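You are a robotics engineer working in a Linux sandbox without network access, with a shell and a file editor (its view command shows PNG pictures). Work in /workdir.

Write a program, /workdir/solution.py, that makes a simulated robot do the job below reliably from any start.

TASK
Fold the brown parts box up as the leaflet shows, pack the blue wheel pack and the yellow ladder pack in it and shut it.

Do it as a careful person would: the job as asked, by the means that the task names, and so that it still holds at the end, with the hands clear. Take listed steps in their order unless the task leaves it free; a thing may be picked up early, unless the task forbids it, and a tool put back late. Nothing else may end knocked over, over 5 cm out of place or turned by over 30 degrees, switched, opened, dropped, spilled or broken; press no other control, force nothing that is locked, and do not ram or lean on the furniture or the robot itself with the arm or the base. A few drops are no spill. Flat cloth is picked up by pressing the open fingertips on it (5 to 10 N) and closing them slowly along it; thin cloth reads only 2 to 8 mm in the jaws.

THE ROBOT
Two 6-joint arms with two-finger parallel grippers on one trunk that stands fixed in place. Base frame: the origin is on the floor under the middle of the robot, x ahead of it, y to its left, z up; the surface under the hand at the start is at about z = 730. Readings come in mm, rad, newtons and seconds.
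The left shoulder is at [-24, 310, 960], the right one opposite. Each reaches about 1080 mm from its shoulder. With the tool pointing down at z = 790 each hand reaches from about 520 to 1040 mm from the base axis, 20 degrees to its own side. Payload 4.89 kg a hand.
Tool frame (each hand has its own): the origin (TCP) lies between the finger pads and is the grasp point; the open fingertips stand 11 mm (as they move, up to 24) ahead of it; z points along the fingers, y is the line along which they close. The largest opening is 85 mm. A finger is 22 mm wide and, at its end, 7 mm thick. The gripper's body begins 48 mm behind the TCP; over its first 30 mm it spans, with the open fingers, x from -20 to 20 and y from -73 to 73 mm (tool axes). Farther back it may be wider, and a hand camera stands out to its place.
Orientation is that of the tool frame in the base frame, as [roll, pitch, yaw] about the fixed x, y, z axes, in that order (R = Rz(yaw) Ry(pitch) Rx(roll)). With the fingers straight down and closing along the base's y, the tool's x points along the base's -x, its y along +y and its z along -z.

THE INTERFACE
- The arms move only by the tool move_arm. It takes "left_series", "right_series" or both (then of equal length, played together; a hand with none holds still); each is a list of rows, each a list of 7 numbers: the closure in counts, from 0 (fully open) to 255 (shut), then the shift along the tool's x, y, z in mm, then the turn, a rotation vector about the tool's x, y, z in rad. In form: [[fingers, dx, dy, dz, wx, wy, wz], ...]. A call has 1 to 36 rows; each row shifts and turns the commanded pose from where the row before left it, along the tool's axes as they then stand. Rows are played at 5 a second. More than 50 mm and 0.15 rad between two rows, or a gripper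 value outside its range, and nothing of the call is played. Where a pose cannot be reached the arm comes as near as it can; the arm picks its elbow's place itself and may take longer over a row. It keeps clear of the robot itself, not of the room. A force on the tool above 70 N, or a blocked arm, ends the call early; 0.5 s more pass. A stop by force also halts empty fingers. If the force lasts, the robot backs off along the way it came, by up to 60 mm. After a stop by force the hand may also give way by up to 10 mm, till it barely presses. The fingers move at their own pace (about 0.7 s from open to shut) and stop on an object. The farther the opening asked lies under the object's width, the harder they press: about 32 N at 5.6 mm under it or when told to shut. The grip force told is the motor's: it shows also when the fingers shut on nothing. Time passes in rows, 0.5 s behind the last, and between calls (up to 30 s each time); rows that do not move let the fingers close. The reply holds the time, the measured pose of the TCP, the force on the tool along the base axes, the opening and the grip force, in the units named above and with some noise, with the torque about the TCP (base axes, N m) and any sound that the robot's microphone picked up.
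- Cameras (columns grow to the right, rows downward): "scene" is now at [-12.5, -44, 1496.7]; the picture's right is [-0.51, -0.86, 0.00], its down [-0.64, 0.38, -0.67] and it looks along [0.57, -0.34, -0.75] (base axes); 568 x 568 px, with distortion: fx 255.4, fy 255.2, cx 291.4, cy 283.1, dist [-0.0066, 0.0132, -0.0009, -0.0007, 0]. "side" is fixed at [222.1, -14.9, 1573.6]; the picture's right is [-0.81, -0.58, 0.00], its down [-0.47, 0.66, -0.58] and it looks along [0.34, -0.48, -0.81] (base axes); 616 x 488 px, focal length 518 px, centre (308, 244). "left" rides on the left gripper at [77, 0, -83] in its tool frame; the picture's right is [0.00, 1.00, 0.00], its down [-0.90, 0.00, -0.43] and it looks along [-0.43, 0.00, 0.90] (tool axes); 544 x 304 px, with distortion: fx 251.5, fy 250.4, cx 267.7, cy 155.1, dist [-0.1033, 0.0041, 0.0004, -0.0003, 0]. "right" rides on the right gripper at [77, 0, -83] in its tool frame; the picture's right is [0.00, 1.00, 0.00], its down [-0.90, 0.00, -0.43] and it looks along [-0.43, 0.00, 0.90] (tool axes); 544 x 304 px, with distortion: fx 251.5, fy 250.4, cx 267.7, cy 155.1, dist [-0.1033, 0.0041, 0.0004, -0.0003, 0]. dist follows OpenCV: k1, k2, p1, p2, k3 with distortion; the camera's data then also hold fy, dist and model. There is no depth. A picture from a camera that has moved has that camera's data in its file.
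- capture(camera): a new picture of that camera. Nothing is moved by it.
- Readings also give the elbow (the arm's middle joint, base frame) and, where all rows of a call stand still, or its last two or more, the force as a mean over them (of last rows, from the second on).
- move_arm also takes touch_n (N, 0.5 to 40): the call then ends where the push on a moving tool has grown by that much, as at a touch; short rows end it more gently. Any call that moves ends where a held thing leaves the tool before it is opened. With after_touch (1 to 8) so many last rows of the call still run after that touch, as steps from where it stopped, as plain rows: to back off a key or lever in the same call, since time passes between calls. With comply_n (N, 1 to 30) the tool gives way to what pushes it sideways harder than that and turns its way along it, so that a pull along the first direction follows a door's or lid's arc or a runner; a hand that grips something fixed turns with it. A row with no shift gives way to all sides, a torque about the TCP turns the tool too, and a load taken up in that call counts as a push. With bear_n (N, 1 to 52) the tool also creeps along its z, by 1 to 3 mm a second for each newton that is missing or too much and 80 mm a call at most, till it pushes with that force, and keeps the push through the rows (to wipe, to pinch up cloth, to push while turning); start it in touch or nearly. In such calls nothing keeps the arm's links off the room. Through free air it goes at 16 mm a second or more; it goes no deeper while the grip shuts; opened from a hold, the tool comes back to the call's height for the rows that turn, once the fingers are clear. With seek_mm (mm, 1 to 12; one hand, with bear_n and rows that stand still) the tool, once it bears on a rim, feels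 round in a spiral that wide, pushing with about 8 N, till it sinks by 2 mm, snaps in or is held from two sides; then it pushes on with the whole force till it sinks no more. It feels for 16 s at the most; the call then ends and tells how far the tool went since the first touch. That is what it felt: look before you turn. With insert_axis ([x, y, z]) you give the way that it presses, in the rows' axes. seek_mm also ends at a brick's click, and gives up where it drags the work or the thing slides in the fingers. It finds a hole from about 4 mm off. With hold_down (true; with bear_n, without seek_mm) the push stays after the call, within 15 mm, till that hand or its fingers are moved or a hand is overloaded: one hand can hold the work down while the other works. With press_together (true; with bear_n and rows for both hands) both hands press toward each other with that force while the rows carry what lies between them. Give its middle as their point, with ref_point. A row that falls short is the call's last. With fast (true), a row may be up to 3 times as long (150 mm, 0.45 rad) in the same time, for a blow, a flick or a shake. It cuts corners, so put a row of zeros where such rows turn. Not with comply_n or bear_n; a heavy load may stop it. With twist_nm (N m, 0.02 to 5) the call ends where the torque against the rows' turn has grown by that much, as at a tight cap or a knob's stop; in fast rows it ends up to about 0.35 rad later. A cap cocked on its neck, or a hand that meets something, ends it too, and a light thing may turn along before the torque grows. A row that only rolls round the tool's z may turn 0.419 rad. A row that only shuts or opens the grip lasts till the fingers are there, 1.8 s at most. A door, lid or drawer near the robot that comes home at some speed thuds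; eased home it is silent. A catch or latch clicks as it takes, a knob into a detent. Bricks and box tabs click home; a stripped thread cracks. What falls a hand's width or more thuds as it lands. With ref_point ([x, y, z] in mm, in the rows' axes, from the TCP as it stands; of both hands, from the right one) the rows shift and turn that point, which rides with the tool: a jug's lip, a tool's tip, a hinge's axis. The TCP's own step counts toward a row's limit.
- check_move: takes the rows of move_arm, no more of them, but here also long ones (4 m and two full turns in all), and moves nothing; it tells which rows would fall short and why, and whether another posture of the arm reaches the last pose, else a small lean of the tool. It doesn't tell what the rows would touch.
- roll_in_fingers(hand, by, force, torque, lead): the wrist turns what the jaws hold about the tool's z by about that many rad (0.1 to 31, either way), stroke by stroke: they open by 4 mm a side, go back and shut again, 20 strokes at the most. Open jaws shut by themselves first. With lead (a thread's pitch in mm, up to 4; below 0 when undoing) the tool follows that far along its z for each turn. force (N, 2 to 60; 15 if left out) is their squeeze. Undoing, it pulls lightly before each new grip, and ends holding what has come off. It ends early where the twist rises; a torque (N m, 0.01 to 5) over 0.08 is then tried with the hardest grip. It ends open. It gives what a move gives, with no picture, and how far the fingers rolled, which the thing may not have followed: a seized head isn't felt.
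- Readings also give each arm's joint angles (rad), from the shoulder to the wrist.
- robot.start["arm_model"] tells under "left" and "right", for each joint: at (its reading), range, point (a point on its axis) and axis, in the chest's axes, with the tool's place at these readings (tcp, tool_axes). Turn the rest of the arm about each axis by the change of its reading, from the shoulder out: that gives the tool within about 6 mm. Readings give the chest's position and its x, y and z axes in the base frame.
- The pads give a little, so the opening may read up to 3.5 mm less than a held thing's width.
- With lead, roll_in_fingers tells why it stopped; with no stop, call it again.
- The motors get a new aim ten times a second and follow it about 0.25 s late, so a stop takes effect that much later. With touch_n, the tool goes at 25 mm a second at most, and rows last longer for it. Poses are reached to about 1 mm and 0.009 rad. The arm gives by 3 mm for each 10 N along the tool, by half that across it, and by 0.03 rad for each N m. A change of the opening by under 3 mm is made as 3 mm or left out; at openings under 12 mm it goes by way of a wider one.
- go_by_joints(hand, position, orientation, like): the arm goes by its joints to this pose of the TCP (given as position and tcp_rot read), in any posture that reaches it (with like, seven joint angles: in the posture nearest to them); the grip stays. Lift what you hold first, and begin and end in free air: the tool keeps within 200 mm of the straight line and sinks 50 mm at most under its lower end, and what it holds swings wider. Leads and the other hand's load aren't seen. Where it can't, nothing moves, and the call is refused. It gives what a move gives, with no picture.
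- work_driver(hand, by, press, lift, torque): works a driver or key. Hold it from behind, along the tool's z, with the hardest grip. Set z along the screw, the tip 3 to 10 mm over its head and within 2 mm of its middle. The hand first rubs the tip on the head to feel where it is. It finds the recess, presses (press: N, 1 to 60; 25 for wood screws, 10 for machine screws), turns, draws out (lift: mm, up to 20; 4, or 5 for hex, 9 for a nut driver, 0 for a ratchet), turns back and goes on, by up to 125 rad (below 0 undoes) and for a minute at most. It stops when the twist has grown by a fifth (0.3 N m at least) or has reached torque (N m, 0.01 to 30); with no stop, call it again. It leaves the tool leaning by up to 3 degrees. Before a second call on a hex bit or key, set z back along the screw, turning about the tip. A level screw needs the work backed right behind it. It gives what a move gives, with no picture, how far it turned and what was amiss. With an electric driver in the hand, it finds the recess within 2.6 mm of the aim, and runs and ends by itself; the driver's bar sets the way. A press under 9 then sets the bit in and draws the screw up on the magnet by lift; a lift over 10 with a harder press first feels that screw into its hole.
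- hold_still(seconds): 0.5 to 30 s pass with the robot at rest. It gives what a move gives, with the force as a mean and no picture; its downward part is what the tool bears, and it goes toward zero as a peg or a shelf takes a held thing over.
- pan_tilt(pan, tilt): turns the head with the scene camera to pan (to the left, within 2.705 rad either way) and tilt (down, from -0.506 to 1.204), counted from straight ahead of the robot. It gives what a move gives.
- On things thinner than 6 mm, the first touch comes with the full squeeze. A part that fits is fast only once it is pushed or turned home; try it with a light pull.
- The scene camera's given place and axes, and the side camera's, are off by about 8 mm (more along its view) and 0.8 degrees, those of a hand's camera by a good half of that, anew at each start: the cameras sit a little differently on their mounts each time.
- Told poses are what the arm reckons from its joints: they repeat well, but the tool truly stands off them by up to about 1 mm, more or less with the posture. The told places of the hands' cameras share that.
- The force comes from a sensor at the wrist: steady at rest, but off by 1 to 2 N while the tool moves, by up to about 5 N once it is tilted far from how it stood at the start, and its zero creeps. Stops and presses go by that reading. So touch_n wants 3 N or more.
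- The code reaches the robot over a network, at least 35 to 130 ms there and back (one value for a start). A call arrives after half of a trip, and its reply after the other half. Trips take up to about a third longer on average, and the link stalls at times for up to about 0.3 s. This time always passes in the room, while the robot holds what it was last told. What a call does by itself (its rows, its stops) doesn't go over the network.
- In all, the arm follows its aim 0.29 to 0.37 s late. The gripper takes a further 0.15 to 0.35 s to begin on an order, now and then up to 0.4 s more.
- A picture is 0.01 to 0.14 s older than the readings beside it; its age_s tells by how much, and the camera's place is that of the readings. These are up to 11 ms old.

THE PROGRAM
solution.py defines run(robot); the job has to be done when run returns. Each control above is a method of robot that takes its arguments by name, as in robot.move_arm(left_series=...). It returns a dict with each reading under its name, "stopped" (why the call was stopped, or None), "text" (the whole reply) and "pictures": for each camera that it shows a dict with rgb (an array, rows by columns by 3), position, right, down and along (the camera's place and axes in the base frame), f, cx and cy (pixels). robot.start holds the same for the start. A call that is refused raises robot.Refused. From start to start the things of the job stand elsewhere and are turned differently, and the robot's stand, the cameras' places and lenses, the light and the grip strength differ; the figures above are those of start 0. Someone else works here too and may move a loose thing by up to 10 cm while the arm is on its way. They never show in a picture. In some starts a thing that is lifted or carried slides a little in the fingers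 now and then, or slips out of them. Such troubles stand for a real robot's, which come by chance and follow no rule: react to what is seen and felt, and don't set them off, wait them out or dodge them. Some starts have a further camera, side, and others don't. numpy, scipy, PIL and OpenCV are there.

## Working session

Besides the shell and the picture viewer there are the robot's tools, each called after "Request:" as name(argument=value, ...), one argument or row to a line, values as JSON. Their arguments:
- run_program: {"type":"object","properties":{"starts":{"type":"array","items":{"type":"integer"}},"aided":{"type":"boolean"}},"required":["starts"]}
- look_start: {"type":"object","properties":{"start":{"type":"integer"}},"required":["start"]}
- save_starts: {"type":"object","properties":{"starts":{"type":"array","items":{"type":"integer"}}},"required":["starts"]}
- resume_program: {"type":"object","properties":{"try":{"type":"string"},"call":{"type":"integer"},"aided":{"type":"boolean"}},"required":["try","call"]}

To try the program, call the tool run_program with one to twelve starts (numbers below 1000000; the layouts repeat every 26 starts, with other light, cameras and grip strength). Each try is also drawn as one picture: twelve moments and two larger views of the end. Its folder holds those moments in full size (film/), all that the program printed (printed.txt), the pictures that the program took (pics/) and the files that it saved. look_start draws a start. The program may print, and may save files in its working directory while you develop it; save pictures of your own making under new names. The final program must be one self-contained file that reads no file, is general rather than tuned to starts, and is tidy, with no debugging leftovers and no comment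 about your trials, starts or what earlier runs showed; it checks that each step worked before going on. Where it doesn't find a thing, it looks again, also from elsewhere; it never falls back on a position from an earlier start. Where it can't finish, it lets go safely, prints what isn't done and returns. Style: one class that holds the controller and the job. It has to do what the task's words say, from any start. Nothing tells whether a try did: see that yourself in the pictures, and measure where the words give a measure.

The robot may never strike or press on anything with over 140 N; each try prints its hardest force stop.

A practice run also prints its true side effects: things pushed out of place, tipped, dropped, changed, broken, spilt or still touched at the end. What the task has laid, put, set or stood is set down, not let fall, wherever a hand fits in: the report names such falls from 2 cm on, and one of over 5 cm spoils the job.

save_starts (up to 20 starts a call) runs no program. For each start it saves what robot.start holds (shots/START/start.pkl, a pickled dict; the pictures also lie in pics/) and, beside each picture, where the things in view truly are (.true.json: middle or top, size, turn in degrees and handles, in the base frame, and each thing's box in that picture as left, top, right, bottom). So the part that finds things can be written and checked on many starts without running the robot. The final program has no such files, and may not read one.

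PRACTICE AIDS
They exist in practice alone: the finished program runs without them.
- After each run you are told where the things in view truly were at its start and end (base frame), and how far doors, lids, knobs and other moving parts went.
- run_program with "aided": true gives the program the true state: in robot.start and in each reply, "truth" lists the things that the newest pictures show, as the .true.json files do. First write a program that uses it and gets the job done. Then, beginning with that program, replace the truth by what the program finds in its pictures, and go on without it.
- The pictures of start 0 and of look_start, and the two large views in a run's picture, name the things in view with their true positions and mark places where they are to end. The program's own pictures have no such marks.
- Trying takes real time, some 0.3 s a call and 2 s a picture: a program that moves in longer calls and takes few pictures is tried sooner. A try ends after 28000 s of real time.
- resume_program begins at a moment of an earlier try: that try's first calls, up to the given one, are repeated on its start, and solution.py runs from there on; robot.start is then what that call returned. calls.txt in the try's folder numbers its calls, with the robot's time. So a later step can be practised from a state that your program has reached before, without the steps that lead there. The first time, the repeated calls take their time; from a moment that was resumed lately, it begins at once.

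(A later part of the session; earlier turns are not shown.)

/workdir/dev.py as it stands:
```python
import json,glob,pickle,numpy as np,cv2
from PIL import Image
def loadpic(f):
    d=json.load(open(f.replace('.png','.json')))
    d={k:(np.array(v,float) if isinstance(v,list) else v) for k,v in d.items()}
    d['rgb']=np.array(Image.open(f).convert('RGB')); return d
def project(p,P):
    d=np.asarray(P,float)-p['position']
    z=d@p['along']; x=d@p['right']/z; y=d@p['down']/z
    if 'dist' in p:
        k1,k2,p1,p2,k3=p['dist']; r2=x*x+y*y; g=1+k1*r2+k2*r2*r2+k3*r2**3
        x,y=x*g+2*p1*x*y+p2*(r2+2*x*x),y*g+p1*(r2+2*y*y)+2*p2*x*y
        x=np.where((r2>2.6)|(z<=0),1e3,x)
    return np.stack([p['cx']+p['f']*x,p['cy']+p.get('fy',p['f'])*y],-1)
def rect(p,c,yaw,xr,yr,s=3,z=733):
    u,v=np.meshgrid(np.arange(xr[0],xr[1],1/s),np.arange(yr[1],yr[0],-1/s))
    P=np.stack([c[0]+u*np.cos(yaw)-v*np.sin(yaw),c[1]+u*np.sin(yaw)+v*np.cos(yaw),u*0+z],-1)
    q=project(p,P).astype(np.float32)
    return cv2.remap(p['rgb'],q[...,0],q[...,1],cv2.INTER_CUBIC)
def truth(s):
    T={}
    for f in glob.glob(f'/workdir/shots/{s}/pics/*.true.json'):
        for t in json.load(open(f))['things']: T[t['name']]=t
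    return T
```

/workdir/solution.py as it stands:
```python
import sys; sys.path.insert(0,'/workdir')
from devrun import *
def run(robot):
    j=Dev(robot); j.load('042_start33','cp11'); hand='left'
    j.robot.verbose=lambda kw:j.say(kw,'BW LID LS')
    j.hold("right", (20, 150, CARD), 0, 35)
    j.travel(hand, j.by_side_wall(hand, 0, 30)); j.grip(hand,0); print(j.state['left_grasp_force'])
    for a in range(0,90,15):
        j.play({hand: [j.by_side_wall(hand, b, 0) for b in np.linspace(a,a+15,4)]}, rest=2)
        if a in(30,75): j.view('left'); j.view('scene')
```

```bash
cd /workdir; sed -n 800,1200p job.py
```

```text
                 + (CARD / 2 - deeper) * rising(inner + 90))
        point = point + 7 * np.sign(inner - lean) * (rising(inner) - rising(lean))
        return self.pose(point, 90 - 90 * SIDE[hand], lean, 270)

    def fold_front(self):
        """Raises the front wall, rolls it over the ears and presses the inner wall in against the other hand."""
        hand, backer = "right", "left"

        def finger(front, top, inner, lean, radius=27, deeper=0):
            return self.on_inner_wall(hand, (front, top, inner), lean, radius, deeper)

        def backstop(y):
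            return self.pose((0, y, 40), 270, 45, 270, at=(-9, 0))

        def fold():
            self.hold(backer, (-35, 35, CARD), 140, 35)
            self.travel(hand, self.pose((0, -175, 8), 0, 35, 270))
            self.play({hand: [self.pose((0, -140, 14), 0, 35, 270)] + [finger(a, 3, 3, 35) for a in range(40, 71, 10)]}, step=6)
            self.play({hand: [finger(*q) for q in ((85, 5, 5, 30), (92, 15, 12, 30), (92, 35, 12, 25), (92, 55, 12, 15),
                                                   (92, 70, 12, 10), (90, 85, 12, 0))]}, step=4, turn=0.06)
            self.ease_off(backer)
            self.travel(backer, self.pose((-220, -20, 100), 270, 30, 180), over=60)
            self.play({hand: finger(91, 80, 20, -10, 36)}, step=3, turn=0.06)
            self.travel(backer, self.pose((-160, -150, 70), 270, 40, 270), over=60)
            self.travel(backer, backstop(-90), over=40)
            self.play({backer: backstop(-62)}, step=4)
            self.play({hand: [finger(*q, 36) for q in ((91, 88, 45, -20), (91, 89, 60, -28), (91, 86, 72, -30),
                                                       (91, 84, 85, -30), (91, 84, 95, -30))]}, step=3, turn=0.06, rest=2)
            for deeper in (3, 6, 9, 11):
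                self.play({hand: finger(91, 84, 95, -30, 36, deeper), backer: backstop(-61 + deeper)}, step=2, rest=3)
            self.play({hand: finger(90, 90, 90, -30, deeper=-15), backer: backstop(-85)}, step=3)
            self.travel(backer, self.pose((-160, -150, 100), 270, 30, 270))
            self.play({hand: [self.pose((0, -12, 40), 0, -20, 270), self.pose((0, 0, 70), 0)]})
            self.box.update({"wall top": 80, "inner wall": 100})
            self.box.update({f"{side} {panel}": 90 for side in HANDS for panel in ("side", "front ear")})

        self.until(lambda: abs(self.box["front wall"] - 90) < 12, fold, {"front wall": 90})

    def seat_tabs(self):
        """Presses on the wall top till the inner wall's two tabs have clicked into the floor."""
        for x, newtons in ((-10, 25), (-40, 35), (20, 35), (-10, 45)):
            if self.clicks < 2:
                self.hold("left", (x, -53, 53), 240, newtons)
        if self.clicks < 2:
            print("The tabs weren't heard to click, but the front wall stands.")

    def by_side_wall(self, hand, tip, opening):
        """The fingers round a side wall of the box, as it is tipped back onto its back wall."""
        pose = raised(self.pose((81.5 * SIDE[hand], 15, 12), 270, 40, 270), 0, opening)
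        return self.turned(pose, (0, 61.5, CARD / 2), X, -tip)

    def fold_back(self):
        """Pins the lid and tips the box back over it, which folds the back wall up. The lid stays pinned."""
        hand = "left"

        def fold():
            if "right" not in self.pressing:
                self.hold("right", (20, 150, CARD), 0, 35)
            tip = self.box["floor"]
            self.travel(hand, self.by_side_wall(hand, tip, 30))
            if self.grip(hand, 0) < 1:
                raise RuntimeError("the side wall isn't between the fingers")
            self.play({hand: [self.by_side_wall(hand, a, 0) for a in np.linspace(tip, 90, 16)]}, rest=2)
            self.play({hand: [self.by_side_wall(hand, a, 0) for a in np.linspace(90, 40, 9)]}, rest=2)
            self.box["floor"] = 32
            self.grip(hand, 30)
            self.play({hand: self.shifted(hand, 90 * Z)})

        self.until(lambda: self.box["floor"] > 20, fold, {"floor": 32}, [hand])

    def fold_wing(self, hand):
        k, wing = SIDE[hand], f"{hand} wing"

        def fold():
            finger, arc = self.lift_edge(hand, wing, (77.5 * k, 175), 90 - 90 * k, 34.5)
            self.play({hand: [arc(angle, 25, (angle - 60) / 8) for angle in range(70, 141, 10)]}, step=6)
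            self.play({hand: [finger(-17, 10, 10), finger(-17, 0, 10)]}, step=2, rest=3)
            self.play({hand: [arc(angle, 25, 10) for angle in range(140, 59, -20)]}, step=10)

        self.until(lambda: self.box[wing] > 78, fold, {wing: 88}, [hand])

    def fold_flap(self):
        """The flap is folded only part of the way: its spring against the front wall is what keeps the lid shut."""
        hand = "left"

        def fold():
            _, arc = self.lift_edge(hand, "flap", (-30, 217.6), 90, 35.4)
            self.play({hand: [arc(angle, 26) for angle in np.linspace(70, 115, 6)]}, step=6, rest=2)
            self.play({hand: [arc(angle, 26) for angle in np.linspace(115, 40, 4)]}, step=10)

        self.until(lambda: self.box["flap"] > 35, fold, {"flap": 55}, [hand])

    def fold_lid_edges(self):
        self.fold_wing("left")
        self.fold_flap()
        self.hold("left", (-20, 150, CARD), 180, 40)
        self.stand_by("right")
        self.fold_wing("right")

    def stand_up(self):
        """Takes the tipped box by a side wall, lets the lid go and sets the box back on its floor."""
        hand, tip = "right", self.box["floor"]
        self.travel(hand, self.by_side_wall(hand, tip + 4, 30))
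        self.grip(hand, 0)
        self.stand_by(OTHER[hand])
        self.play({hand: [self.by_side_wall(hand, a, 0) for a in np.linspace(tip + 4, 1, 10)]}, rest=2)
        self.grip(hand, 30)
        self.play({hand: self.shifted(hand, 70 * Z)})
        self.box["floor"] = 0.0
        self.look({"back wall": tip, "lid": 0})

    # ------------------------------------------------------------ packing

    def see_pack(self, pack, view):
        """The pack as one close picture shows it, or None. `lying` tells that it lies flat on the box's floor."""
        pack = fit(pack_shape, pack, [view], PACK_STEPS)
        expected = len(border(drawn(outlines(view, pack_shape(pack)), view["lit"].shape), np.ones_like(view["lit"])))
        if pack["seen"] < max(80, 0.4 * expected) or pack["clash"] > 0.25:
            return None
        floor = self.box["z"] + CARD + PACKS[pack["colour"]][2] / 2
        if self.in_box(pack) and settled(pack)["pitch"] == 0 and abs(pack["z"] - floor) < 10:
            return fit(pack_shape, {**pack, "z": floor, "pitch": 0.0, "lying": True}, [view], BOX_STEPS)
        return {**pack, "lying": False}

    def spots_to_search(self, colour):
        """Where to look for a pack: where it last was, where the head sees it, then all over the table."""
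        if self.packs[colour]:
            yield place_of(self.packs[colour]), 250
        for hand in HANDS:
            self.stand_by(hand)
        if pack := self.sight_pack(colour, [self.view(camera) for camera in self.mounts]):
            yield place_of(pack), 300
        spots = [vec(*spot, TABLE_Z) for spot in GRID[::45, ::45][(self.from_edge > 80)[::45, ::45]]]
        for spot in sorted(spots, key=lambda p: np.linalg.norm(p - place_of(self.box))):
            if min(np.hypot(*(spot - ARM_BASE[hand])[:2]) for hand in HANDS) < 1000:
                yield spot, 480

    def take_turn(self, point):
        """The hand that is to work at a point; the other one makes room."""
        hand = "right" if self.local(point)[0] > -110 else "left"
        self.stand_aside(OTHER[hand])
        return hand

    def find_pack(self, colour):
        for spot, distance in self.spots_to_search(colour):
            for _ in range(3):
                view = self.peer(self.take_turn(spot), spot, distance)
                pack = self.sight_pack(colour, [view])
                if not pack:
                    break
                if np.linalg.norm((place_of(pack) - spot)[:2]) < 50 and distance <= 300 and (seen := self.see_pack(pack, view)):
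                    self.packs[colour] = seen
                    return seen
                spot, distance = place_of(pack), 230 if distance == 300 else 300
        raise RuntimeError(f"the {colour} pack isn't to be seen")

    def grasp_pose(self, hand, pack):
        """Across the pack's width, leant along it no more than the reach needs; None if that is out of reach."""
        width, axes = PACKS[pack["colour"]][1], pack_axes(settled(pack))
        for lean in range(0, 36, 5):
            poses = [tip_pose(place_of(pack), axes @ tool_axes(camera, lean, camera), width) for camera in (0, 180)]
            pose = min(poses, key=lambda p: (p[1][:, 0] @ (place_of(pack) - ARM_BASE[hand])))
            if reachable(hand, pose) and reachable(hand, raised(pose, 80)):
                return pose
        return None

    def pull_nearer(self, hand, pack):
        """Hooks the leant fingers behind a pack that lies too far off, and draws it in till it can be grasped."""
        length, width, height = PACKS[pack["colour"]]
        home = ARM_BASE[hand] - place_of(pack)
        way = max(range(0, 360, 90), key=lambda a: heading(pack["yaw"] + a) @ home)
        half, way = (width if way % 180 else length) / 2, pack["yaw"] + way

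        def pulled(by):
            x, y, _ = place_of(pack) + by * heading(way)
            return {**pack, "x": x, "y": y}

        def hook(by, lean):
            camera = min((way + 90, way - 90), key=lambda a: -heading(a) @ home)
            axes = rot(heading(bearing(home) + 90), lean) @ tool_axes(camera)
            behind = half + 12 / np.cos(np.radians(lean)) + height / 2 * np.tan(np.radians(lean))
            return tip_pose(place_of(pack) + (by - behind) * heading(way) + 2 * Z, axes)

        distance = next((by for by in range(10, 90, 5) if self.grasp_pose(hand, pulled(by - 8))), 90)
        lean = next((a for a in range(20, 56, 5) if spare_reach(hand, raised(hook(-10, a), 50)) > 0), 55)
        self.travel(hand, hook(-10, lean), over=65)
        self.play({hand: hook(distance, lean)}, step=5, touch_n=15)
        self.play({hand: hook(distance - 8, lean)}, step=5)
        self.packs[pack["colour"]] = pulled(distance)

    def pick_up(self, hand, pack):
        """Checks from just above that the pack still lies there, feels what it lies on, and takes it."""
        (_, width, height), pose = PACKS[pack["colour"]], self.grasp_pose(hand, pack)
        opening = width + (9 if self.in_box(pack) else 22)
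        self.travel(hand, raised(pose, 60, 85.0))
        seen = self.see_pack(pack, self.view(hand))
        if not seen or np.linalg.norm((place_of(seen) - place_of(pack))[:2]) > 12 or not (pose := self.grasp_pose(hand, seen)):
            return False
        self.play({hand: [raised(pose, 45, opening), raised(pose, 20, opening)]}, step=10, rest=2)
        if self.touch(hand, -(20 if settled(seen)["pitch"] else 38) * Z, 5, 3):
            corner = 11 * abs(pose[1][2, 0])
            felt = self.aim[hand][0][2] + tip_depth(opening) * pose[1][2, 2] - corner
            if felt > max(seen["z"] - corner + 4, self.box["z"] + 13):
                return False
            if not settled(seen)["pitch"]:
                seen["z"] = felt + height / 2
            self.play({hand: self.shifted(hand, (max(2, 7 - corner) + tip_depth(width) - tip_depth(opening)) * Z)})
        self.packs[pack["colour"]] = seen
        if abs(self.grip(hand, width - 7) - width) > 4.5:
            self.grip(hand, opening)
            return False
        self.play({hand: self.shifted(hand, 14 * Z)}, step=4)
        return True

    def set_down(self, hand, depth):
        """Lowers what the hand holds till it rests, and lets it go."""
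        self.touch(hand, -depth * Z, 4, 2)
        self.grip(hand, self.state[hand + "_width"] + 8)
        self.play({hand: self.shifted(hand, 45 * Z)}, step=8)

    def put_in(self, hand, colour, y):
        """Carries the held pack low over the box's side, sees how it and the box now lie, and sets it down at y."""
        _, width, height = PACKS[colour]
        own, pack = 90 - 90 * SIDE[hand], self.packs[colour]
        position, axes, opening = self.aim[hand]
        if pack_axes(pack)[:, 0] @ axes[:, 0] < 0:
            pack = {**pack, "yaw": pack["yaw"] + 180, "pitch": -pack["pitch"]}
        offset, held = axes.T @ (place_of(pack) + 14 * Z - position), axes.T @ pack_axes(settled(pack))

        def carrying(x, z):
            turned = rot(Z, self.box["yaw"] + own) @ held.T
            return self.world((x, y, z + height / 2)) - turned @ offset, turned, opening

        if not self.in_box(pack):
            beside = self.local(place_of(pack))[0] * SIDE[hand] > 180
            self.travel(hand, carrying(220 * SIDE[hand], 40), over=40 if beside else None)
        for _ in range(3):
            self.travel(hand, carrying(0, 56), over=60)
            if self.state[hand + "_width"] < width - 5:
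                return
            before, view = self.world((0, y, 56 + height / 2)), self.view(hand)
            pack = {**pack, **dict(zip("xyz", before)), "yaw": self.box["yaw"] + own, "pitch": 0.0}
            pack, (position, axes, _) = self.see_pack(pack, view) or pack, self.aim[hand]
            offset, held = axes.T @ (place_of(pack) - position), axes.T @ pack_axes(settled(pack, 5))
            if not self.measure([view]):
                self.look(hands=[OTHER[hand]])
            if np.linalg.norm(self.world((0, y, 56 + height / 2)) - before) < 10:
                break
        self.play({hand: [carrying(0, 56), carrying(0, CARD + 10)]}, step=6, touch_n=8)
        self.set_down(hand, 18)
        self.packs[colour] = {**pack, "z": self.box["z"] + CARD + height / 2}

    def in_box(self, pack):
        x, y, _ = self.local(place_of(pack))
        return abs(x) < 80 and abs(y) < 60

    def push_forward(self, hand, pack, by):
        """Pushes a pack toward the front wall with both fingers' narrow sides, which also squares it."""
        _, width, height = PACKS[pack["colour"]]
        x, y, _ = self.local(place_of(pack))

        def behind(gap):
            return self.pose((x, y + width / 2 + gap + 4.4, CARD + height - 9.5), 270, 25, 270, 24, at=(11, 0))

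        skew = abs(np.sin(np.radians(pack["yaw"] - self.box["yaw"])))
        self.travel(hand, raised(behind(4 + 20 * skew), 20))
        self.touch(hand, -20 * Z, 4, 3)
        self.play({hand: behind(-by)}, step=3, touch_n=8)
        self.play({hand: behind(4 - by)}, step=3)

    def stow(self, colour):
        """Gets one pack to lie on the box's floor, behind any that is in already."""
        width = PACKS[colour][1]
        front = -39 + sum(PACKS[packed][1] + 1 for packed in self.packed)
        for _ in range(10):
            pack = self.find_pack(colour)
            hand = self.take_turn(place_of(pack))
            corners = np.array([self.local(corner) for corner in pack_shape(pack)[0]])
            lying = pack["lying"] and abs(corners[:, 0]).max() < 70
            skew = abs(wrap(2 * (pack["yaw"] - self.box["yaw"]))) / 2
            behind = self.local(place_of(pack))[1] - width / 2 - front
            if lying and skew < 15 and corners[:, 1].min() > -47 and behind < 3.5:
                self.packed.append(colour)
                return
            try:
                if lying and skew < 15 and behind > 0:
                    self.push_forward(hand, pack, behind)
                elif not self.grasp_pose(hand, pack):
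                    self.pull_nearer(hand, pack)
                    continue
                elif self.pick_up(hand, pack):
                    self.put_in(hand, colour, max(-22, front + 14) + width / 2)
                else:
                    continue
            except RuntimeError as trouble:
                print("Interrupted:", trouble)
                self.let_go()
            self.look()
        raise RuntimeError(f"the {colour} pack doesn't get into the box")

    def pack_both(self):
        def distance(colour):
            return np.linalg.norm(place_of(self.packs[colour]) - ARM_BASE["right"]) if self.packs[colour] else np.inf

        for colour in sorted(PACKS, key=distance):
            self.stow(colour)

    # ------------------------------------------------------------ shutting

    def shut_lid(self):
        """One hand pushes the lid over, while the other keeps the box from sliding and then steers the flap in."""
        hand, guide = "left", "right"
        hinge = vec(0, 61.5, 44.9)

        def pusher(wall, lid, radius=86, clear=0):
            angle, top = wall + lid, vec(0, 61.5, CARD / 2) + 43.4 * rising(wall)
            if angle <= 90:
                point = top + 114 * rising(angle) + vec(0, 10 + clear, -np.interp(angle, (30, 90), (18, 28)))
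            else:
                point = top + radius * rising(angle) + CARD / 2 * rising(angle - 90) + vec(0, 6, -1)
            return self.pose(point, 180)

        def straddle(lid, opening=57, lean=None, radius=50):
            point = hinge + radius * rising(90 + lid) + CARD / 2 * rising(lid)
            lean = np.degrees(np.arccos((63 - point[1]) / opening)) if lean is None else lean
            return self.pose(point + opening / 2 * rising(-lean), 180, lean, 90, opening)

        def backstop(y, z, lean=45):
            return self.pose((0, y, z), 270, lean, 270, at=(-11, 0))

        def on_flap(lid, flap, clear=0):
            point = hinge + 112.7 * rising(90 + lid) + 23 * rising(90 + lid + flap) + (CARD / 2 + clear) * rising(lid + flap)
            return backstop(point[1], max(point[2], 55), 28)

        def shut():
            self.travel(guide, self.pose((0, -61, 56), 270, 45, 270, at=(11, 0)))
            self.touch(guide, -20 * Z)
            self.press(guide, 25)
            self.travel(hand, pusher(30, 0, clear=25))
            self.play({hand: [pusher(*q) for q in ((30, 0), (45, 0), (60, 0), (75, 0), (90, 0), (90, 10), (90, 20), (90, 30),
                                                   (90, 40, 80), (90, 50, 65))]}, step=6)
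            self.ease_off(guide)
            self.play({guide: [backstop(-69, 62), backstop(-69, 38), backstop(-63.5, 38)]}, step=5)
            self.play({hand: [pusher(90, 60, 55), pusher(90, 70, 50)]}, step=4, rest=1)
            self.play({hand: [straddle(70, opening, 10, 46) for opening in (0, 15, 25, 35, 45, 57)]}, step=3, rest=2)
            self.play({hand: [straddle(70, 57, 20, 46), straddle(70)]}, step=3, turn=0.06)
            self.play({guide: [backstop(-100, 38), backstop(-100, 85, 35), on_flap(70, 55, 12)]}, step=10)
            self.play({guide: [on_flap(70, flap) for flap in (55, 70, 85, 95, 105, 112)]}, step=3, rest=2)
            self.play({hand: [straddle(78), straddle(84)], guide: [on_flap(76, 110), on_flap(82, 100)]}, step=1.5, rest=2)
            self.play({guide: self.shifted(guide, rot(Z, self.box["yaw"]) @ vec(0, -35, 8))}, step=5)
            self.play({hand: [straddle(90), straddle(95)]}, step=2, rest=3)
            self.play({hand: self.shifted(hand, rot(Z, self.box["yaw"]) @ vec(0, 3, 25))}, step=3)
            self.travel(guide, self.pose((160, -150, 100), 270, 30, 270), over=60)

        self.until(lambda: self.box["back wall"] + self.box["lid"] > 174, shut, {"back wall": 88, "lid": 93, "flap": 86})

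    # ------------------------------------------------------------ the whole job

    def let_go(self):
        """Sets down what a hand holds, and draws both hands back."""
        for hand in HANDS:
            if self.state[hand + "_width"] > self.aim[hand][2] + 3 and self.aim[hand][2] > 20:
                self.set_down(hand, 150)
        self.draw_back(HANDS)

    def steps(self):
        return [("find the blank", self.survey),
                ("lay the blank within reach", self.lay_out),
                ("measure the blank", self.calibrate),
                ("fold the left side up", lambda: self.fold_side("left")),
                ("fold the right side up", lambda: self.fold_side("right")),
                ("fold the right front ear in", lambda: self.fold_ear("right", "front")),
                ("fold the left front ear in", lambda: self.fold_ear("left", "front")),
                ("crease the front wall", self.crease_front),
                ("roll the front wall over", self.fold_front),
                ("press the tabs home", self.seat_tabs),
                ("fold the right back ear in", lambda: self.fold_ear("right", "back")),
                ("fold the left back ear in", lambda: self.fold_ear("left", "back")),
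                ("fold the back wall up", self.fold_back),
                ("fold the lid's wings and flap", self.fold_lid_edges),
                ("stand the box up", self.stand_up),
                ("pack both packs", self.pack_both),
                ("shut the lid", self.shut_lid)]

    def run(self):
        steps = self.steps()
        for i, (name, step) in enumerate(steps):
            try:
                step()
            except (RuntimeError, self.robot.Refused) as trouble:
                print(f"Stopped, as {trouble}. Not done:", ", ".join(name for name, _ in steps[i:]))
                try:
                    self.let_go()
                except (RuntimeError, self.robot.Refused) as trouble:
                    print("Couldn't draw the hands back:", trouble)
                return
        print("The box is folded, packed and shut.")


def run(robot):
    Job(robot).run()
```

```bash
cd /workdir; cat devrun.py; cat dry.py; cat summ.py; cat t_survey.py; nproc; free -g
```

```text
import pickle,glob,sys,time,numpy as np
import job as J
from job import *
np.set_printoptions(precision=1,suppress=True,linewidth=200)
SHORT={'left side':'LS','right side':'RS','left front ear':'LFE','right front ear':'RFE','left back ear':'LBE','right back ear':'RBE','front wall':'FW','wall top':'WT','inner wall':'IW','back wall':'BW','lid':'LID','lid flap':'FL','left lid wing':'LW','right lid wing':'RW'}
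MINE={k.replace('lid flap','flap').replace(' lid wing',' wing'):v for k,v in SHORT.items()}
KNOWN={'stopped','text','t','chest position','chest axes','head pan, tilt','truth','pictures'}
NAMES={'blue':'blue wheel pack','yellow':'yellow ladder pack'}
class Counted:
    def __init__(s,robot): s.r=robot; s.n=0; s.start=robot.start; s.Refused=robot.Refused; s.truth={}; s.last=robot.start; s.take(robot.start); s.verbose=0; s.pics=[]
    def take(s,r):
        for t in r.get('truth',[]):
            o=s.truth.get(t['name'])
            if o and 'size' in t and 'centre' in t and s.n and getattr(s,'watch',True):
                d=np.linalg.norm(np.subtract(t['centre'],o['centre']))
                if d>15 and not any(np.linalg.norm(np.subtract(r[h+'_position'],t['centre']))<190 for h in HANDS): print(f"  MOVED {t['name']} {d:.0f} call {s.n} t{r['t']:.0f}")
            s.truth[t['name']]={**t,'_n':s.n}
    def __getattr__(s,k):
        if k=='watch': raise AttributeError
        f=getattr(s.r,k)
        def g(**kw):
            s.n+=1; r0=f(**kw); r=s.last={**s.last,**r0} if k=='capture' else r0; s.take(r)
            if k=='capture': s.pics.append((s.n,kw['camera'],r['pictures'][kw['camera']],dict(s.truth)))
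            odd=[f'{k}: {v}'[:120] for k,v in r.items() if k not in KNOWN and not k.endswith(('_position','_tcp_rot','_force','_moment','_width','_joint angles','_elbow','z of','mean force','pressing with')) and not k.startswith(('stopped','stops so'))]
            if k!='capture' and ((r['stopped'] and 'was asked' not in r['stopped']) or odd):
                f_=sys._getframe(2); w=[]
                while f_ and len(w)<2 and 'job' in f_.f_code.co_filename: w.append(f'{f_.f_code.co_name}:{f_.f_lineno}'); f_=f_.f_back
                print('  !',s.n,f"t{r['t']:.0f}",*w,(r['stopped'] or '')[:90],odd or '')
            if s.verbose and k=='move_arm': s.verbose(kw)
            return r0
        return g
class Dev(Job):
    def __init__(s,robot): super().__init__(Counted(robot))
    def ang(s): return {SHORT[n[16:]]:t['now'] for n,t in s.robot.truth.items() if 'now' in t}
    def boxerr(s):
        b=s.robot.truth.get('brown parts box')
        if not b: return ''
        c=box_shape(s.box)[0].mean(0); e=rot(Z,-s.box['yaw'])@(c-b['centre'])
        return f"err({e[0]:.1f},{e[1]:.1f},{e[2]:.1f},{wrap(s.box['yaw']-b['yaw']):.1f})"+(f" tilt{b['tilt']}" if b['tilt'] else '')
    def log(s,*a): print(s.robot.n,f"t{s.robot.last['t']:.0f}",*a)
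    def look(s,expected=None,hands=HANDS):
        try: super().look(expected,hands)
        finally:
            A=s.ang(); s.log('look',s.boxerr(),f"seen {s.box.get('seen')} clash {s.box.get('clash',0):.3f}",*[f"{MINE.get(k,k)}={s.box[k]:.0f}/{A.get(MINE.get(k),np.nan):.0f}" for k in expected or {}])
    def measure(s,views,loose=()):
        b=fit(box_shape,s.box,views,BOX_STEPS); r=super().measure(views,loose)
        if not r or sys._getframe(1).f_code.co_name!='look': s.log('measure',r,s.boxerr(),f"seen {b['seen']} clash {b['clash']:.3f}")
        return r
    def see_blank(s,hand):
        super().see_blank(hand); s.log('blank',hand[0],f"{s.box['x']:.0f} {s.box['y']:.0f} {s.box['yaw']:.0f}",s.boxerr(),f"seen {s.box['seen']} clash {s.box['clash']:.3f}")
    def survey(s):
        super().survey(); s.log('work place',*[round(s.work_place[k]) for k in('x','y','yaw')])
    def calibrate(s):
        super().calibrate(); s.log('calib',s.boxerr(),s.mounts['left'],s.mounts['right'])
    def see_pack(s,pack,view):
        p=fit(pack_shape,pack,[view],PACK_STEPS); r=super().see_pack(pack,view); t=s.robot.truth.get(NAMES[pack['colour']])
        s.log('pack',pack['colour'],'ok' if r else 'NO',f"seen {p['seen']} clash {p['clash']:.2f} pitch {p['pitch']:.0f}",t and f"err{place_of(p)-t['centre']} {wrap(2*(p['yaw']-t['yaw']))/2:.1f} tilt{t['tilt']} at{s.local(np.array(t['centre'])).round()}")
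        return r
    def packat(s,c):
        t=s.robot.truth[NAMES[c]]; return f"{c[0]}{s.local(np.array(t['centre'])).round().astype(int)} y{wrap(2*(t['yaw']-s.box['yaw']))/2:.0f} t{t['tilt']}"
    def tipat(s,h):
        p,r=s.measured(h); return s.local(p+r[:,2]*tip_depth(s.state[h+'_width']))
    def say(s,kw,only=None):
        r=s.robot.last; old,s.state=s.state,r; A=s.ang(); f=sys._getframe(4)
        s.log(f'{f.f_code.co_name}:{f.f_lineno}',*[f"{h[0]}:{s.tipat(h)} F{rot(Z,-s.box['yaw'])@r[h+'_force']} w{r[h+'_width']:.0f}" for h in HANDS if h+'_series' in kw],
              *[f'{k}={A[k]:.0f}' for k in (only or '').split() if k in A],*[s.packat(c) for c in NAMES if c in (only or '')],s.boxerr()); s.state=old
    def save(s,name):
        d={k:v for k,v in s.__dict__.items() if k not in('robot','state')}; d['_n']=s.robot.n; d['_truth']=s.robot.truth
        pickle.dump(d,open(name+'.pkl','wb'))
    def load(s,run,name):
        d=pickle.load(open(glob.glob(f'/workdir/runs/{run}*/{name}.pkl')[0],'rb')); s.robot.n=d.pop('_n'); s.robot.truth={**d.pop('_truth'),**s.robot.truth}; s.__dict__.update(d)
    def go(s,first=0,last=99,verbose={}):
        try:
            for i,(name,step) in enumerate(s.steps()):
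                if first<=i<=last:
                    s.robot.verbose=(lambda kw,i=i:s.say(kw,verbose[i])) if i in verbose else 0
                    step(); s.save(f'cp{i}'); s.log(f'== {i}',name)
        except RuntimeError as e: print('STOPPED',e)
        finally:
            print(*[f'{k}={v:.0f}' for k,v in s.ang().items()])
            pickle.dump(s.robot.pics,open('pics.pkl','wb'))
def quiet():
    sys.stdout=open('log.txt','w',buffering=1)
def start(**k):
    def f(robot): quiet(); Dev(robot).go(**k)
    return f
def resume(run,after,**k):
    def f(robot):
        quiet(); j=Dev(robot); j.load(run,f'cp{after}'); j.go(first=after+1,**k)
    return f
import sys,clear,job as J,numpy as np
from job import *
class Fake:
    Refused=ValueError
    def __init__(s):
        s.start={'stopped':None,'text':''}; s.log=[]; s.pose={h:tip_pose(vec(480,-480*SIDE[h],1000),tool_axes(180),85.) for h in HANDS}; s.fill(s.start)
    def fill(s,d):
        for h in HANDS: d[h+'_position']=s.pose[h][0]; d[h+'_tcp_rot']=Rotation.from_matrix(s.pose[h][1]).as_euler('xyz'); d[h+'_width']=max(s.pose[h][2],3) if s.pinch else s.pose[h][2]
        return d
    pinch=False
    def move_arm(s,**k):
        ser={h:k[h+'_series'] for h in HANDS if h+'_series' in k}; f=sys._getframe(2); names=[]
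        while f and len(names)<3: names.append(f'{f.f_code.co_name}:{f.f_lineno}'); f=f.f_back
        for i in range(len(next(iter(ser.values())))):
            for h,R in ser.items():
                r=R[i]; p,a,o=s.pose[h]; assert np.linalg.norm(r[1:4])<=50 and np.linalg.norm(r[4:])<=.15
                s.pose[h]=(p+a@r[1:4],a@Rotation.from_rotvec(r[4:]).as_matrix(),max(0,85.2-.3365*r[0]))
            s.log.append((s.tag,' '.join(names),dict(s.pose),list(ser)))
        return s.fill({'stopped':None,'text':''})
class Dry(Job):
    def grip(s,h,o): s.robot.pinch=True; w=super().grip(h,o); s.robot.pinch=False; return w
    def touch(s,h,shift,newtons=3,step=1.5): s.play({h:s.shifted(h,unit(shift)*(8 if newtons==9 else 7))}); return True
    def press(s,h,n): s.play({h:s.shifted(h,-9*Z)}); s.pressing.add(h)
    def ease_off(s,h):
        if h in s.pressing: s.pressing.discard(h); s.play({h:s.shifted(h,9*Z)})
    def look(s,expected=None,hands=HANDS):
        s.box.update(expected or {})
        for h in hands: s.stand_by(h)
    def calibrate(s):
        for hand in HANDS:
            s.stand_aside(OTHER[hand]); own = 90 - 90 * SIDE[hand]
            for camera, lean, distance, y in ((180 - own, 0, 330, 45), (270, 5, 400, 45), (own, 0, 230, 0), (own, 25, 400, 40)):
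                s.travel(hand, view_pose(s.world((0, y, 0)), s.box["yaw"] + camera, lean, distance))
    def pack_both(s): pass
def arm(hand,pose):
    along=pose[1][:,2]; c=pose[0]-242*along; centre=c-ARM_BASE[hand]
    side=heading(bearing(centre)+90-SIDE[hand]*np.degrees(np.arcsin(min(1,134/np.hypot(*centre[:2])))))
    axis=unit(np.cross(along,side)); link=centre-100*axis; pl=link-side*(link@side); d=min(np.linalg.norm(pl),816); u=unit(pl)
    up=unit(Z-u*(u@Z)); a=(425**2-392**2+d*d)/2/d; el=u*a+up*np.sqrt(max(0,425**2-a*a)); off=side*np.sign(link@side); B=ARM_BASE[hand]
    return [(B+138*off,B+el+138*off,60),(B+el+7*off,B+pl+7*off,45),(B+pl,B+link,45),(B+link,c,45),(c,c+100*along,45)]
T_=np.linspace(0,1,12)[:,None]
def armgap(P):
    A,B=[[(a+T_*(b-a),r) for a,b,r in arm(h,P[h])] for h in HANDS]
    return min(np.linalg.norm(p[:,None]-q,axis=2).min()-r-s for p,r in A for q,s in B)
def dry(x,y,yaw):
    r=Fake(); j=Dry(r); j.box.update(x=x,y=y,yaw=yaw)
    for n,st in j.steps()[2:]: r.tag=n; st()
    return r.log,j
if __name__=='__main__':
    log,j=dry(*map(float,sys.argv[1:4])); out={}
    for tag,names,P,moved in log:
        d=out.setdefault(tag,{})
        def m(k,v,extra=''):
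            if k not in d or v<d[k][0]: d[k]=(v,names+extra)
        for h in moved: m('reach'+h[0],spare_reach(h,P[h])); m('roll',175-abs(wrist_roll(h,P[h]))); m('low',clear.low(P[h])); m('near',np.hypot(*(P[h][0]-242*P[h][1][:,2])[:2]))
        m('arms',armgap(P))
        if np.linalg.norm(P['left'][0]-P['right'][0])<420: m('gap',clear.gap(P['left'],P['right']))
    for t,d in out.items(): print(t[5:25].ljust(20),*[f'{k} {v:.0f}'+(f' [{n}]' if v<(15 if k[:4]!='reac' else 25) else '') for k,(v,n) in sorted(d.items())])
    print(len(log),'rows')
import sys,glob,re
# summ.py RUN : one-screen digest of log.txt
for d in sorted(glob.glob(f'/workdir/runs/{sys.argv[1]}*')):
    try: L=open(d+'/log.txt').read().splitlines()
    except FileNotFoundError: print(d,'no log'); continue
    print('##',d.split('/')[-1]); out=[]; worst=[0,0,0]; blanks=0
    for l in L:
        m=re.search(r'err\(([-\d.]+),([-\d.]+),([-\d.]+),([-\d.]+)\)',l)
        if ' look ' in l or ' calib ' in l or ' measure True' in l:
            e=[abs(float(m.group(i))) for i in (1,2,4)]; worst=[max(a,b) for a,b in zip(worst,e)]
            c=re.search(r'clash ([\d.]+)',l)
            if max(e)>3 or (c and float(c.group(1))>.03): print('  ',l[:150])
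            if ' calib ' in l: out.append('cal'+m.group(0)[3:])
            out+=[a for a in l.split() if re.match(r'(LS|RS|LFE|RFE|FW|LBE|RBE|LW|RW|FL|BW|LID|floor)=',a) and '=-' not in a]
        elif ' blank ' in l: blanks+=1
        elif '==' in l: out.append('|'+l.split()[0])
        elif ' pack ' in l and ' ok ' in l:
            p=re.search(r'pitch (-?\d+) err\[\s*([-\d.]+)\s+([-\d.]+)\s+([-\d.]+)\s*\]',l); out.append(l.split()[3][0]+(f'({p.group(1)},{float(p.group(4)):.0f})' if p else ''))
            if p and max(abs(float(p.group(2))),abs(float(p.group(3))))>4: print('  ',l[:150])
        elif 'click' in l or 'work place' in l: out.append('click' if 'click' in l else l.split(' ',4)[4])
        else: print('  ',l[:170])
    print('  blanks',blanks,'worst',worst,*out)
from job import *
import dev,pickle,time,dry
class R:
    def __init__(s,st): s.start=st
class S(Job):
    def stand_aside(s,h): pass
    def see_blank(s,h): s.box=fit(box_shape,s.box,[read_picture(s.state['pictures'][c]) for c in HANDS],BOX_STEPS)
    def view(s,c): return read_picture(s.state['pictures'][c])
ims=[]
for n in range(26):
    j=S(R(pickle.load(open(f'shots/{n}/start.pkl','rb')))); T=dev.truth(n); t=time.time(); j.survey(); t=time.time()-t; w=j.work_place
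    goal=place_of(w)+40*heading(w['yaw']+90); sp=j.turning_place(j.world((0,40,0)),goal)
    pe=[(np.linalg.norm(place_of(j.packs[c])[:2]-T[k]['centre'][:2]) if j.packs[c] else -1) for c,k in(('blue','blue wheel pack'),('yellow','yellow ladder pack'))]
    log,_=dry.dry(w['x'],w['y'],w['yaw'])
    print(n,'%.1fs place %.0f %.0f %.0f'%(t,w['x'],w['y'],w['yaw']),'from %.0f %.0f %.0f'%(j.box['x'],j.box['y'],wrap(j.box['yaw'])),
      'edge %.0f things %.0f arms %.0f reach %.0f roll %.0f near %.0f'%(j.from_edge[cells(place_of(w)+prism(mirrored((82,-62),(135,0),(125,200),(60,265)),0)@rot(Z,w['yaw']).T)].min(),j.from_things[cells(place_of(w)+prism(mirrored((82,-150),(135,0),(125,200),(60,265)),0)@rot(Z,w['yaw']).T)].min(),min(dry.armgap(P) for _,_,P,m in log[::4]),min(spare_reach(h,P[h]) for _,_,P,m in log for h in m),min(175-abs(wrist_roll(h,P[h])) for _,_,P,m in log for h in m),min(np.hypot(*(P[h][0]-242*P[h][1][:,2])[:2]) for _,_,P,m in log for h in m)))
    im=np.dstack([j.from_things==0,j.table,j.from_things==0]).astype(np.uint8)*150
    for b,c in((j.box,(0,0,255)),({**j.box,**w},(255,255,255))):
        for s in box_shape(b): cv2.polylines(im,[cv2.convexHull(((s[:,:2]-GRID[0,0])/CELL).astype(np.int32))],True,c)
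    cv2.circle(im,tuple(int(v) for v in (sp[:2]-GRID[0,0])/CELL),43,(255,255,0))
    im=np.ascontiguousarray(im.transpose(1,0,2)[::-1,::-1][30:,30:350]); cv2.putText(im,str(n),(3,15),0,.5,(255,255,0),1); ims.append(im)
ims+=[ims[0]*0]*4
cv2.imwrite('m.png',np.vstack([np.hstack(ims[i:i+5]) for i in range(0,30,5)]))
2
               total        used        free      shared  buff/cache   available
Mem:               3           0           3           0           0           3
Swap:              0           0           0
```

```bash
cd /workdir; cp job.py solution.py; cp job.py job_v2.py; cat t_body.py; cat clear.py
```

```text
import pickle,re,glob,dry
from job import *
np.set_printoptions(precision=0,suppress=True)
for hand,lean,z,yaw,y,t in pickle.load(open(glob.glob('runs/043*/body.pkl')[0],'rb')):
    m=re.search(r"\(row (\d+): ([^;]*);",t)
    if not m: print(hand[0],lean,yaw,y,'ok'); continue
    if 'other arm' in m.group(2): continue
    x=610-10*int(m.group(1)); A=dry.arm(hand,tip_pose(vec(x,y,z),tool_axes(180+yaw,lean,180+yaw)))
    T=np.linspace(0,1,30)[:,None]; up=A[0][0]+T*(A[0][1]-A[0][0])
    own=[np.linalg.norm(up[:,None]-(a+T*(b-a)),axis=2).min() for a,b,r in A[2:]]
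    print(hand[0],lean,yaw,y,'x',x,m.group(2)[-10:],'el',A[1][0],'w1',A[2][0],'w2',A[3][0],'c',A[3][1],'own',np.array(own),'rad %.0f'%np.hypot(*(A[3][0]-ARM_BASE[hand])[:2]))
import numpy as np,itertools
from core import tip_depth
def boxes(w):
    t=tip_depth(w); h=w/2; B=[]
    for s in (1,-1):
        B.append(((-11,11),sorted((s*h,s*(h+7))),(t-38,t)))
        B.append(((-8,8),sorted((s*h,s*(h+13))),(t-42,t-8)))
        B.append(((-14,14),sorted((s*h,s*(h+24))),(t-48,t-38)))
    B+= [((-19,19),(-38-.8*h,38+.8*h),(-40,t-48)),((-20,20),(-52-.5*h,52+.5*h),(-56,-40)),((-24,24),(-63-.25*h,63+.25*h),(-80,-56)),
         ((-38,38),(-42,42),(-200,-80)),((58,102),(-22,22),(-122,-74)),((30,70),(-15,15),(-130,-105)),((-55,-25),(-20,20),(-108,-66)),((-50,50),(-50,50),(-295,-200))]
    B=np.array(B,float); return B.mean(2),(B[:,:,1]-B[:,:,0])/2
G=np.array([g for g in itertools.product((-1,-.5,0,.5,1),repeat=3) if sum(abs(v)==1 for v in g)>=2])
def points(pose):
    c,h=boxes(pose[2]); P=(c[:,None]+h[:,None]*G).reshape(-1,3); return pose[0]+P@pose[1].T
def dist(P,pose):
    c,h=boxes(pose[2]); q=np.abs(((P-pose[0])@pose[1])[:,None]-c)-h
    return (np.linalg.norm(np.maximum(q,0),axis=2)+np.minimum(q.max(2),0)).min()
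def gap(a,b): return min(dist(points(a),b),dist(points(b),a))
def low(a): return points(a)[6*len(G):,2].min()-730
```

Request:
run_program(
  starts=[35],
)

```text
start 35: the program ran to its end; ended at 749 s after 300 calls; force stops 0; side effects: none; picture: runs/045_start35/film.png
truly, at the start (base frame, mm): brown parts box middle [703.0, 110.0, 731.0], turned -96.0 degrees; blue wheel pack middle [961.0, -131.0, 747.0], turned -23.0 degrees; brown parts box inside top [705.0, 110.0, 733.0], turned -96.0 degrees; yellow ladder pack middle [927.0, -214.0, 747.0], turned -23.0 degrees; brown parts box inner wall middle [571.0, 124.0, 731.0], turned to 0.0 degrees (shut 90.0, open 0.0); brown parts box wall top middle [596.0, 122.0, 731.0], turned to -0.0 degrees (shut 90.0, open 0.0); brown parts box front wall middle [620.0, 119.0, 731.0], turned to -0.0 degrees (shut 90.0, open 0.0); brown parts box left front ear middle [629.0, 222.0, 731.0], turned to -0.0 degrees (shut 90.0, open 0.0); brown parts box right front ear middle [608.0, 17.0, 731.0], turned to -0.0 degrees (shut 90.0, open 0.0); brown parts box left side middle [714.0, 213.0, 731.0], turned to 0.0 degrees (shut 90.0, open 0.0); brown parts box right side middle [693.0, 8.0, 731.0], turned to 0.0 degrees (shut 90.0, open 0.0); brown parts box back wall middle [786.0, 102.0, 731.0], turned to -0.0 degrees (shut 90.0, open 0.0); brown parts box left back ear middle [796.0, 204.0, 731.0], turned to 0.0 degrees (shut 90.0, open 0.0); brown parts box right back ear middle [775.0, 0.0, 731.0], turned to 0.0 degrees (shut 90.0, open 0.0); brown parts box lid middle [864.0, 94.0, 731.0], turned to -0.0 degrees (shut 90.0, open 0.0); spares project board middle [944.0, -172.0, 734.0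], turned -23.0 degrees
truly, at the end (base frame, mm): brown parts box middle [620.0, 137.0, 731.0], turned -90.0 degrees; blue wheel pack middle [640.0, 137.0, 741.0], turned 89.0 degrees; brown parts box inside top [621.0, 137.0, 733.0], turned -90.0 degrees; yellow ladder pack middle [594.0, 135.0, 741.0], turned 87.0 degrees; brown parts box right lid wing middle [624.0, 62.0, 759.0], turned to 94.1 degrees (shut 90.0, open 0.0); brown parts box left lid wing middle [624.0, 214.0, 759.0], turned to 90.6 degrees (shut 90.0, open 0.0); brown parts box right side middle [619.0, 56.0, 753.0], turned to 89.0 degrees (shut 90.0, open 0.0); brown parts box left side middle [620.0, 219.0, 753.0], turned to 89.0 degrees (shut 90.0, open 0.0); brown parts box right back ear middle [678.0, 80.0, 753.0], turned to 89.4 degrees (shut 90.0, open 0.0); brown parts box left back ear middle [678.0, 195.0, 753.0], turned to 89.4 degrees (shut 90.0, open 0.0); brown parts box lid middle [627.0, 137.0, 775.0], turned to 92.6 degrees (shut 90.0, open 0.0); brown parts box right front ear middle [561.0, 83.0, 753.0], turned to 89.5 degrees (shut 90.0, open 0.0); brown parts box left front ear middle [561.0, 192.0, 753.0], turned to 89.5 degrees (shut 90.0, open 0.0); brown parts box wall top middle [561.0, 138.0, 775.0], turned to 78.0 degrees (shut 90.0, open 0.0); brown parts box back wall middle [682.0, 137.0, 753.0], turned to 87.0 degrees (shut 90.0, open 0.0); brown parts box lid flap middle [569.0, 138.0, 758.0], turned to 86.8 degrees (shut 90.0, open 0.0)
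truly, parts that move: brown parts box inner wall turns from 90 (shut) to 0 (open) degrees: 0 at the start, 0 to 108.8 on the way, 100.8 at the end; brown parts box wall top turns from 90 (shut) to 0 (open) degrees: -0 at the start, -0 to 96.8 on the way, 78 at the end; brown parts box front wall turns from 90 (shut) to 0 (open) degrees: -0 at the start, -0 to 90.9 on the way, 89.5 at the end; brown parts box left front ear turns from 90 (shut) to 0 (open) degrees: -0 at the start, -77.5 to 145.2 on the way, 89.5 at the end; brown parts box right front ear turns from 90 (shut) to 0 (open) degrees: -0 at the start, -76.6 to 145.3 on the way, 89.5 at the end; brown parts box left side turns from 90 (shut) to 0 (open) degrees: 0 at the start, 0 to 160.6 on the way, 89 at the end; brown parts box right side turns from 90 (shut) to 0 (open) degrees: 0 at the start, 0 to 160.3 on the way, 89 at the end; brown parts box back wall turns from 90 (shut) to 0 (open) degrees: -0 at the start, -0.9 to 90.6 on the way, 87 at the end
The box is folded, packed and shut.
```

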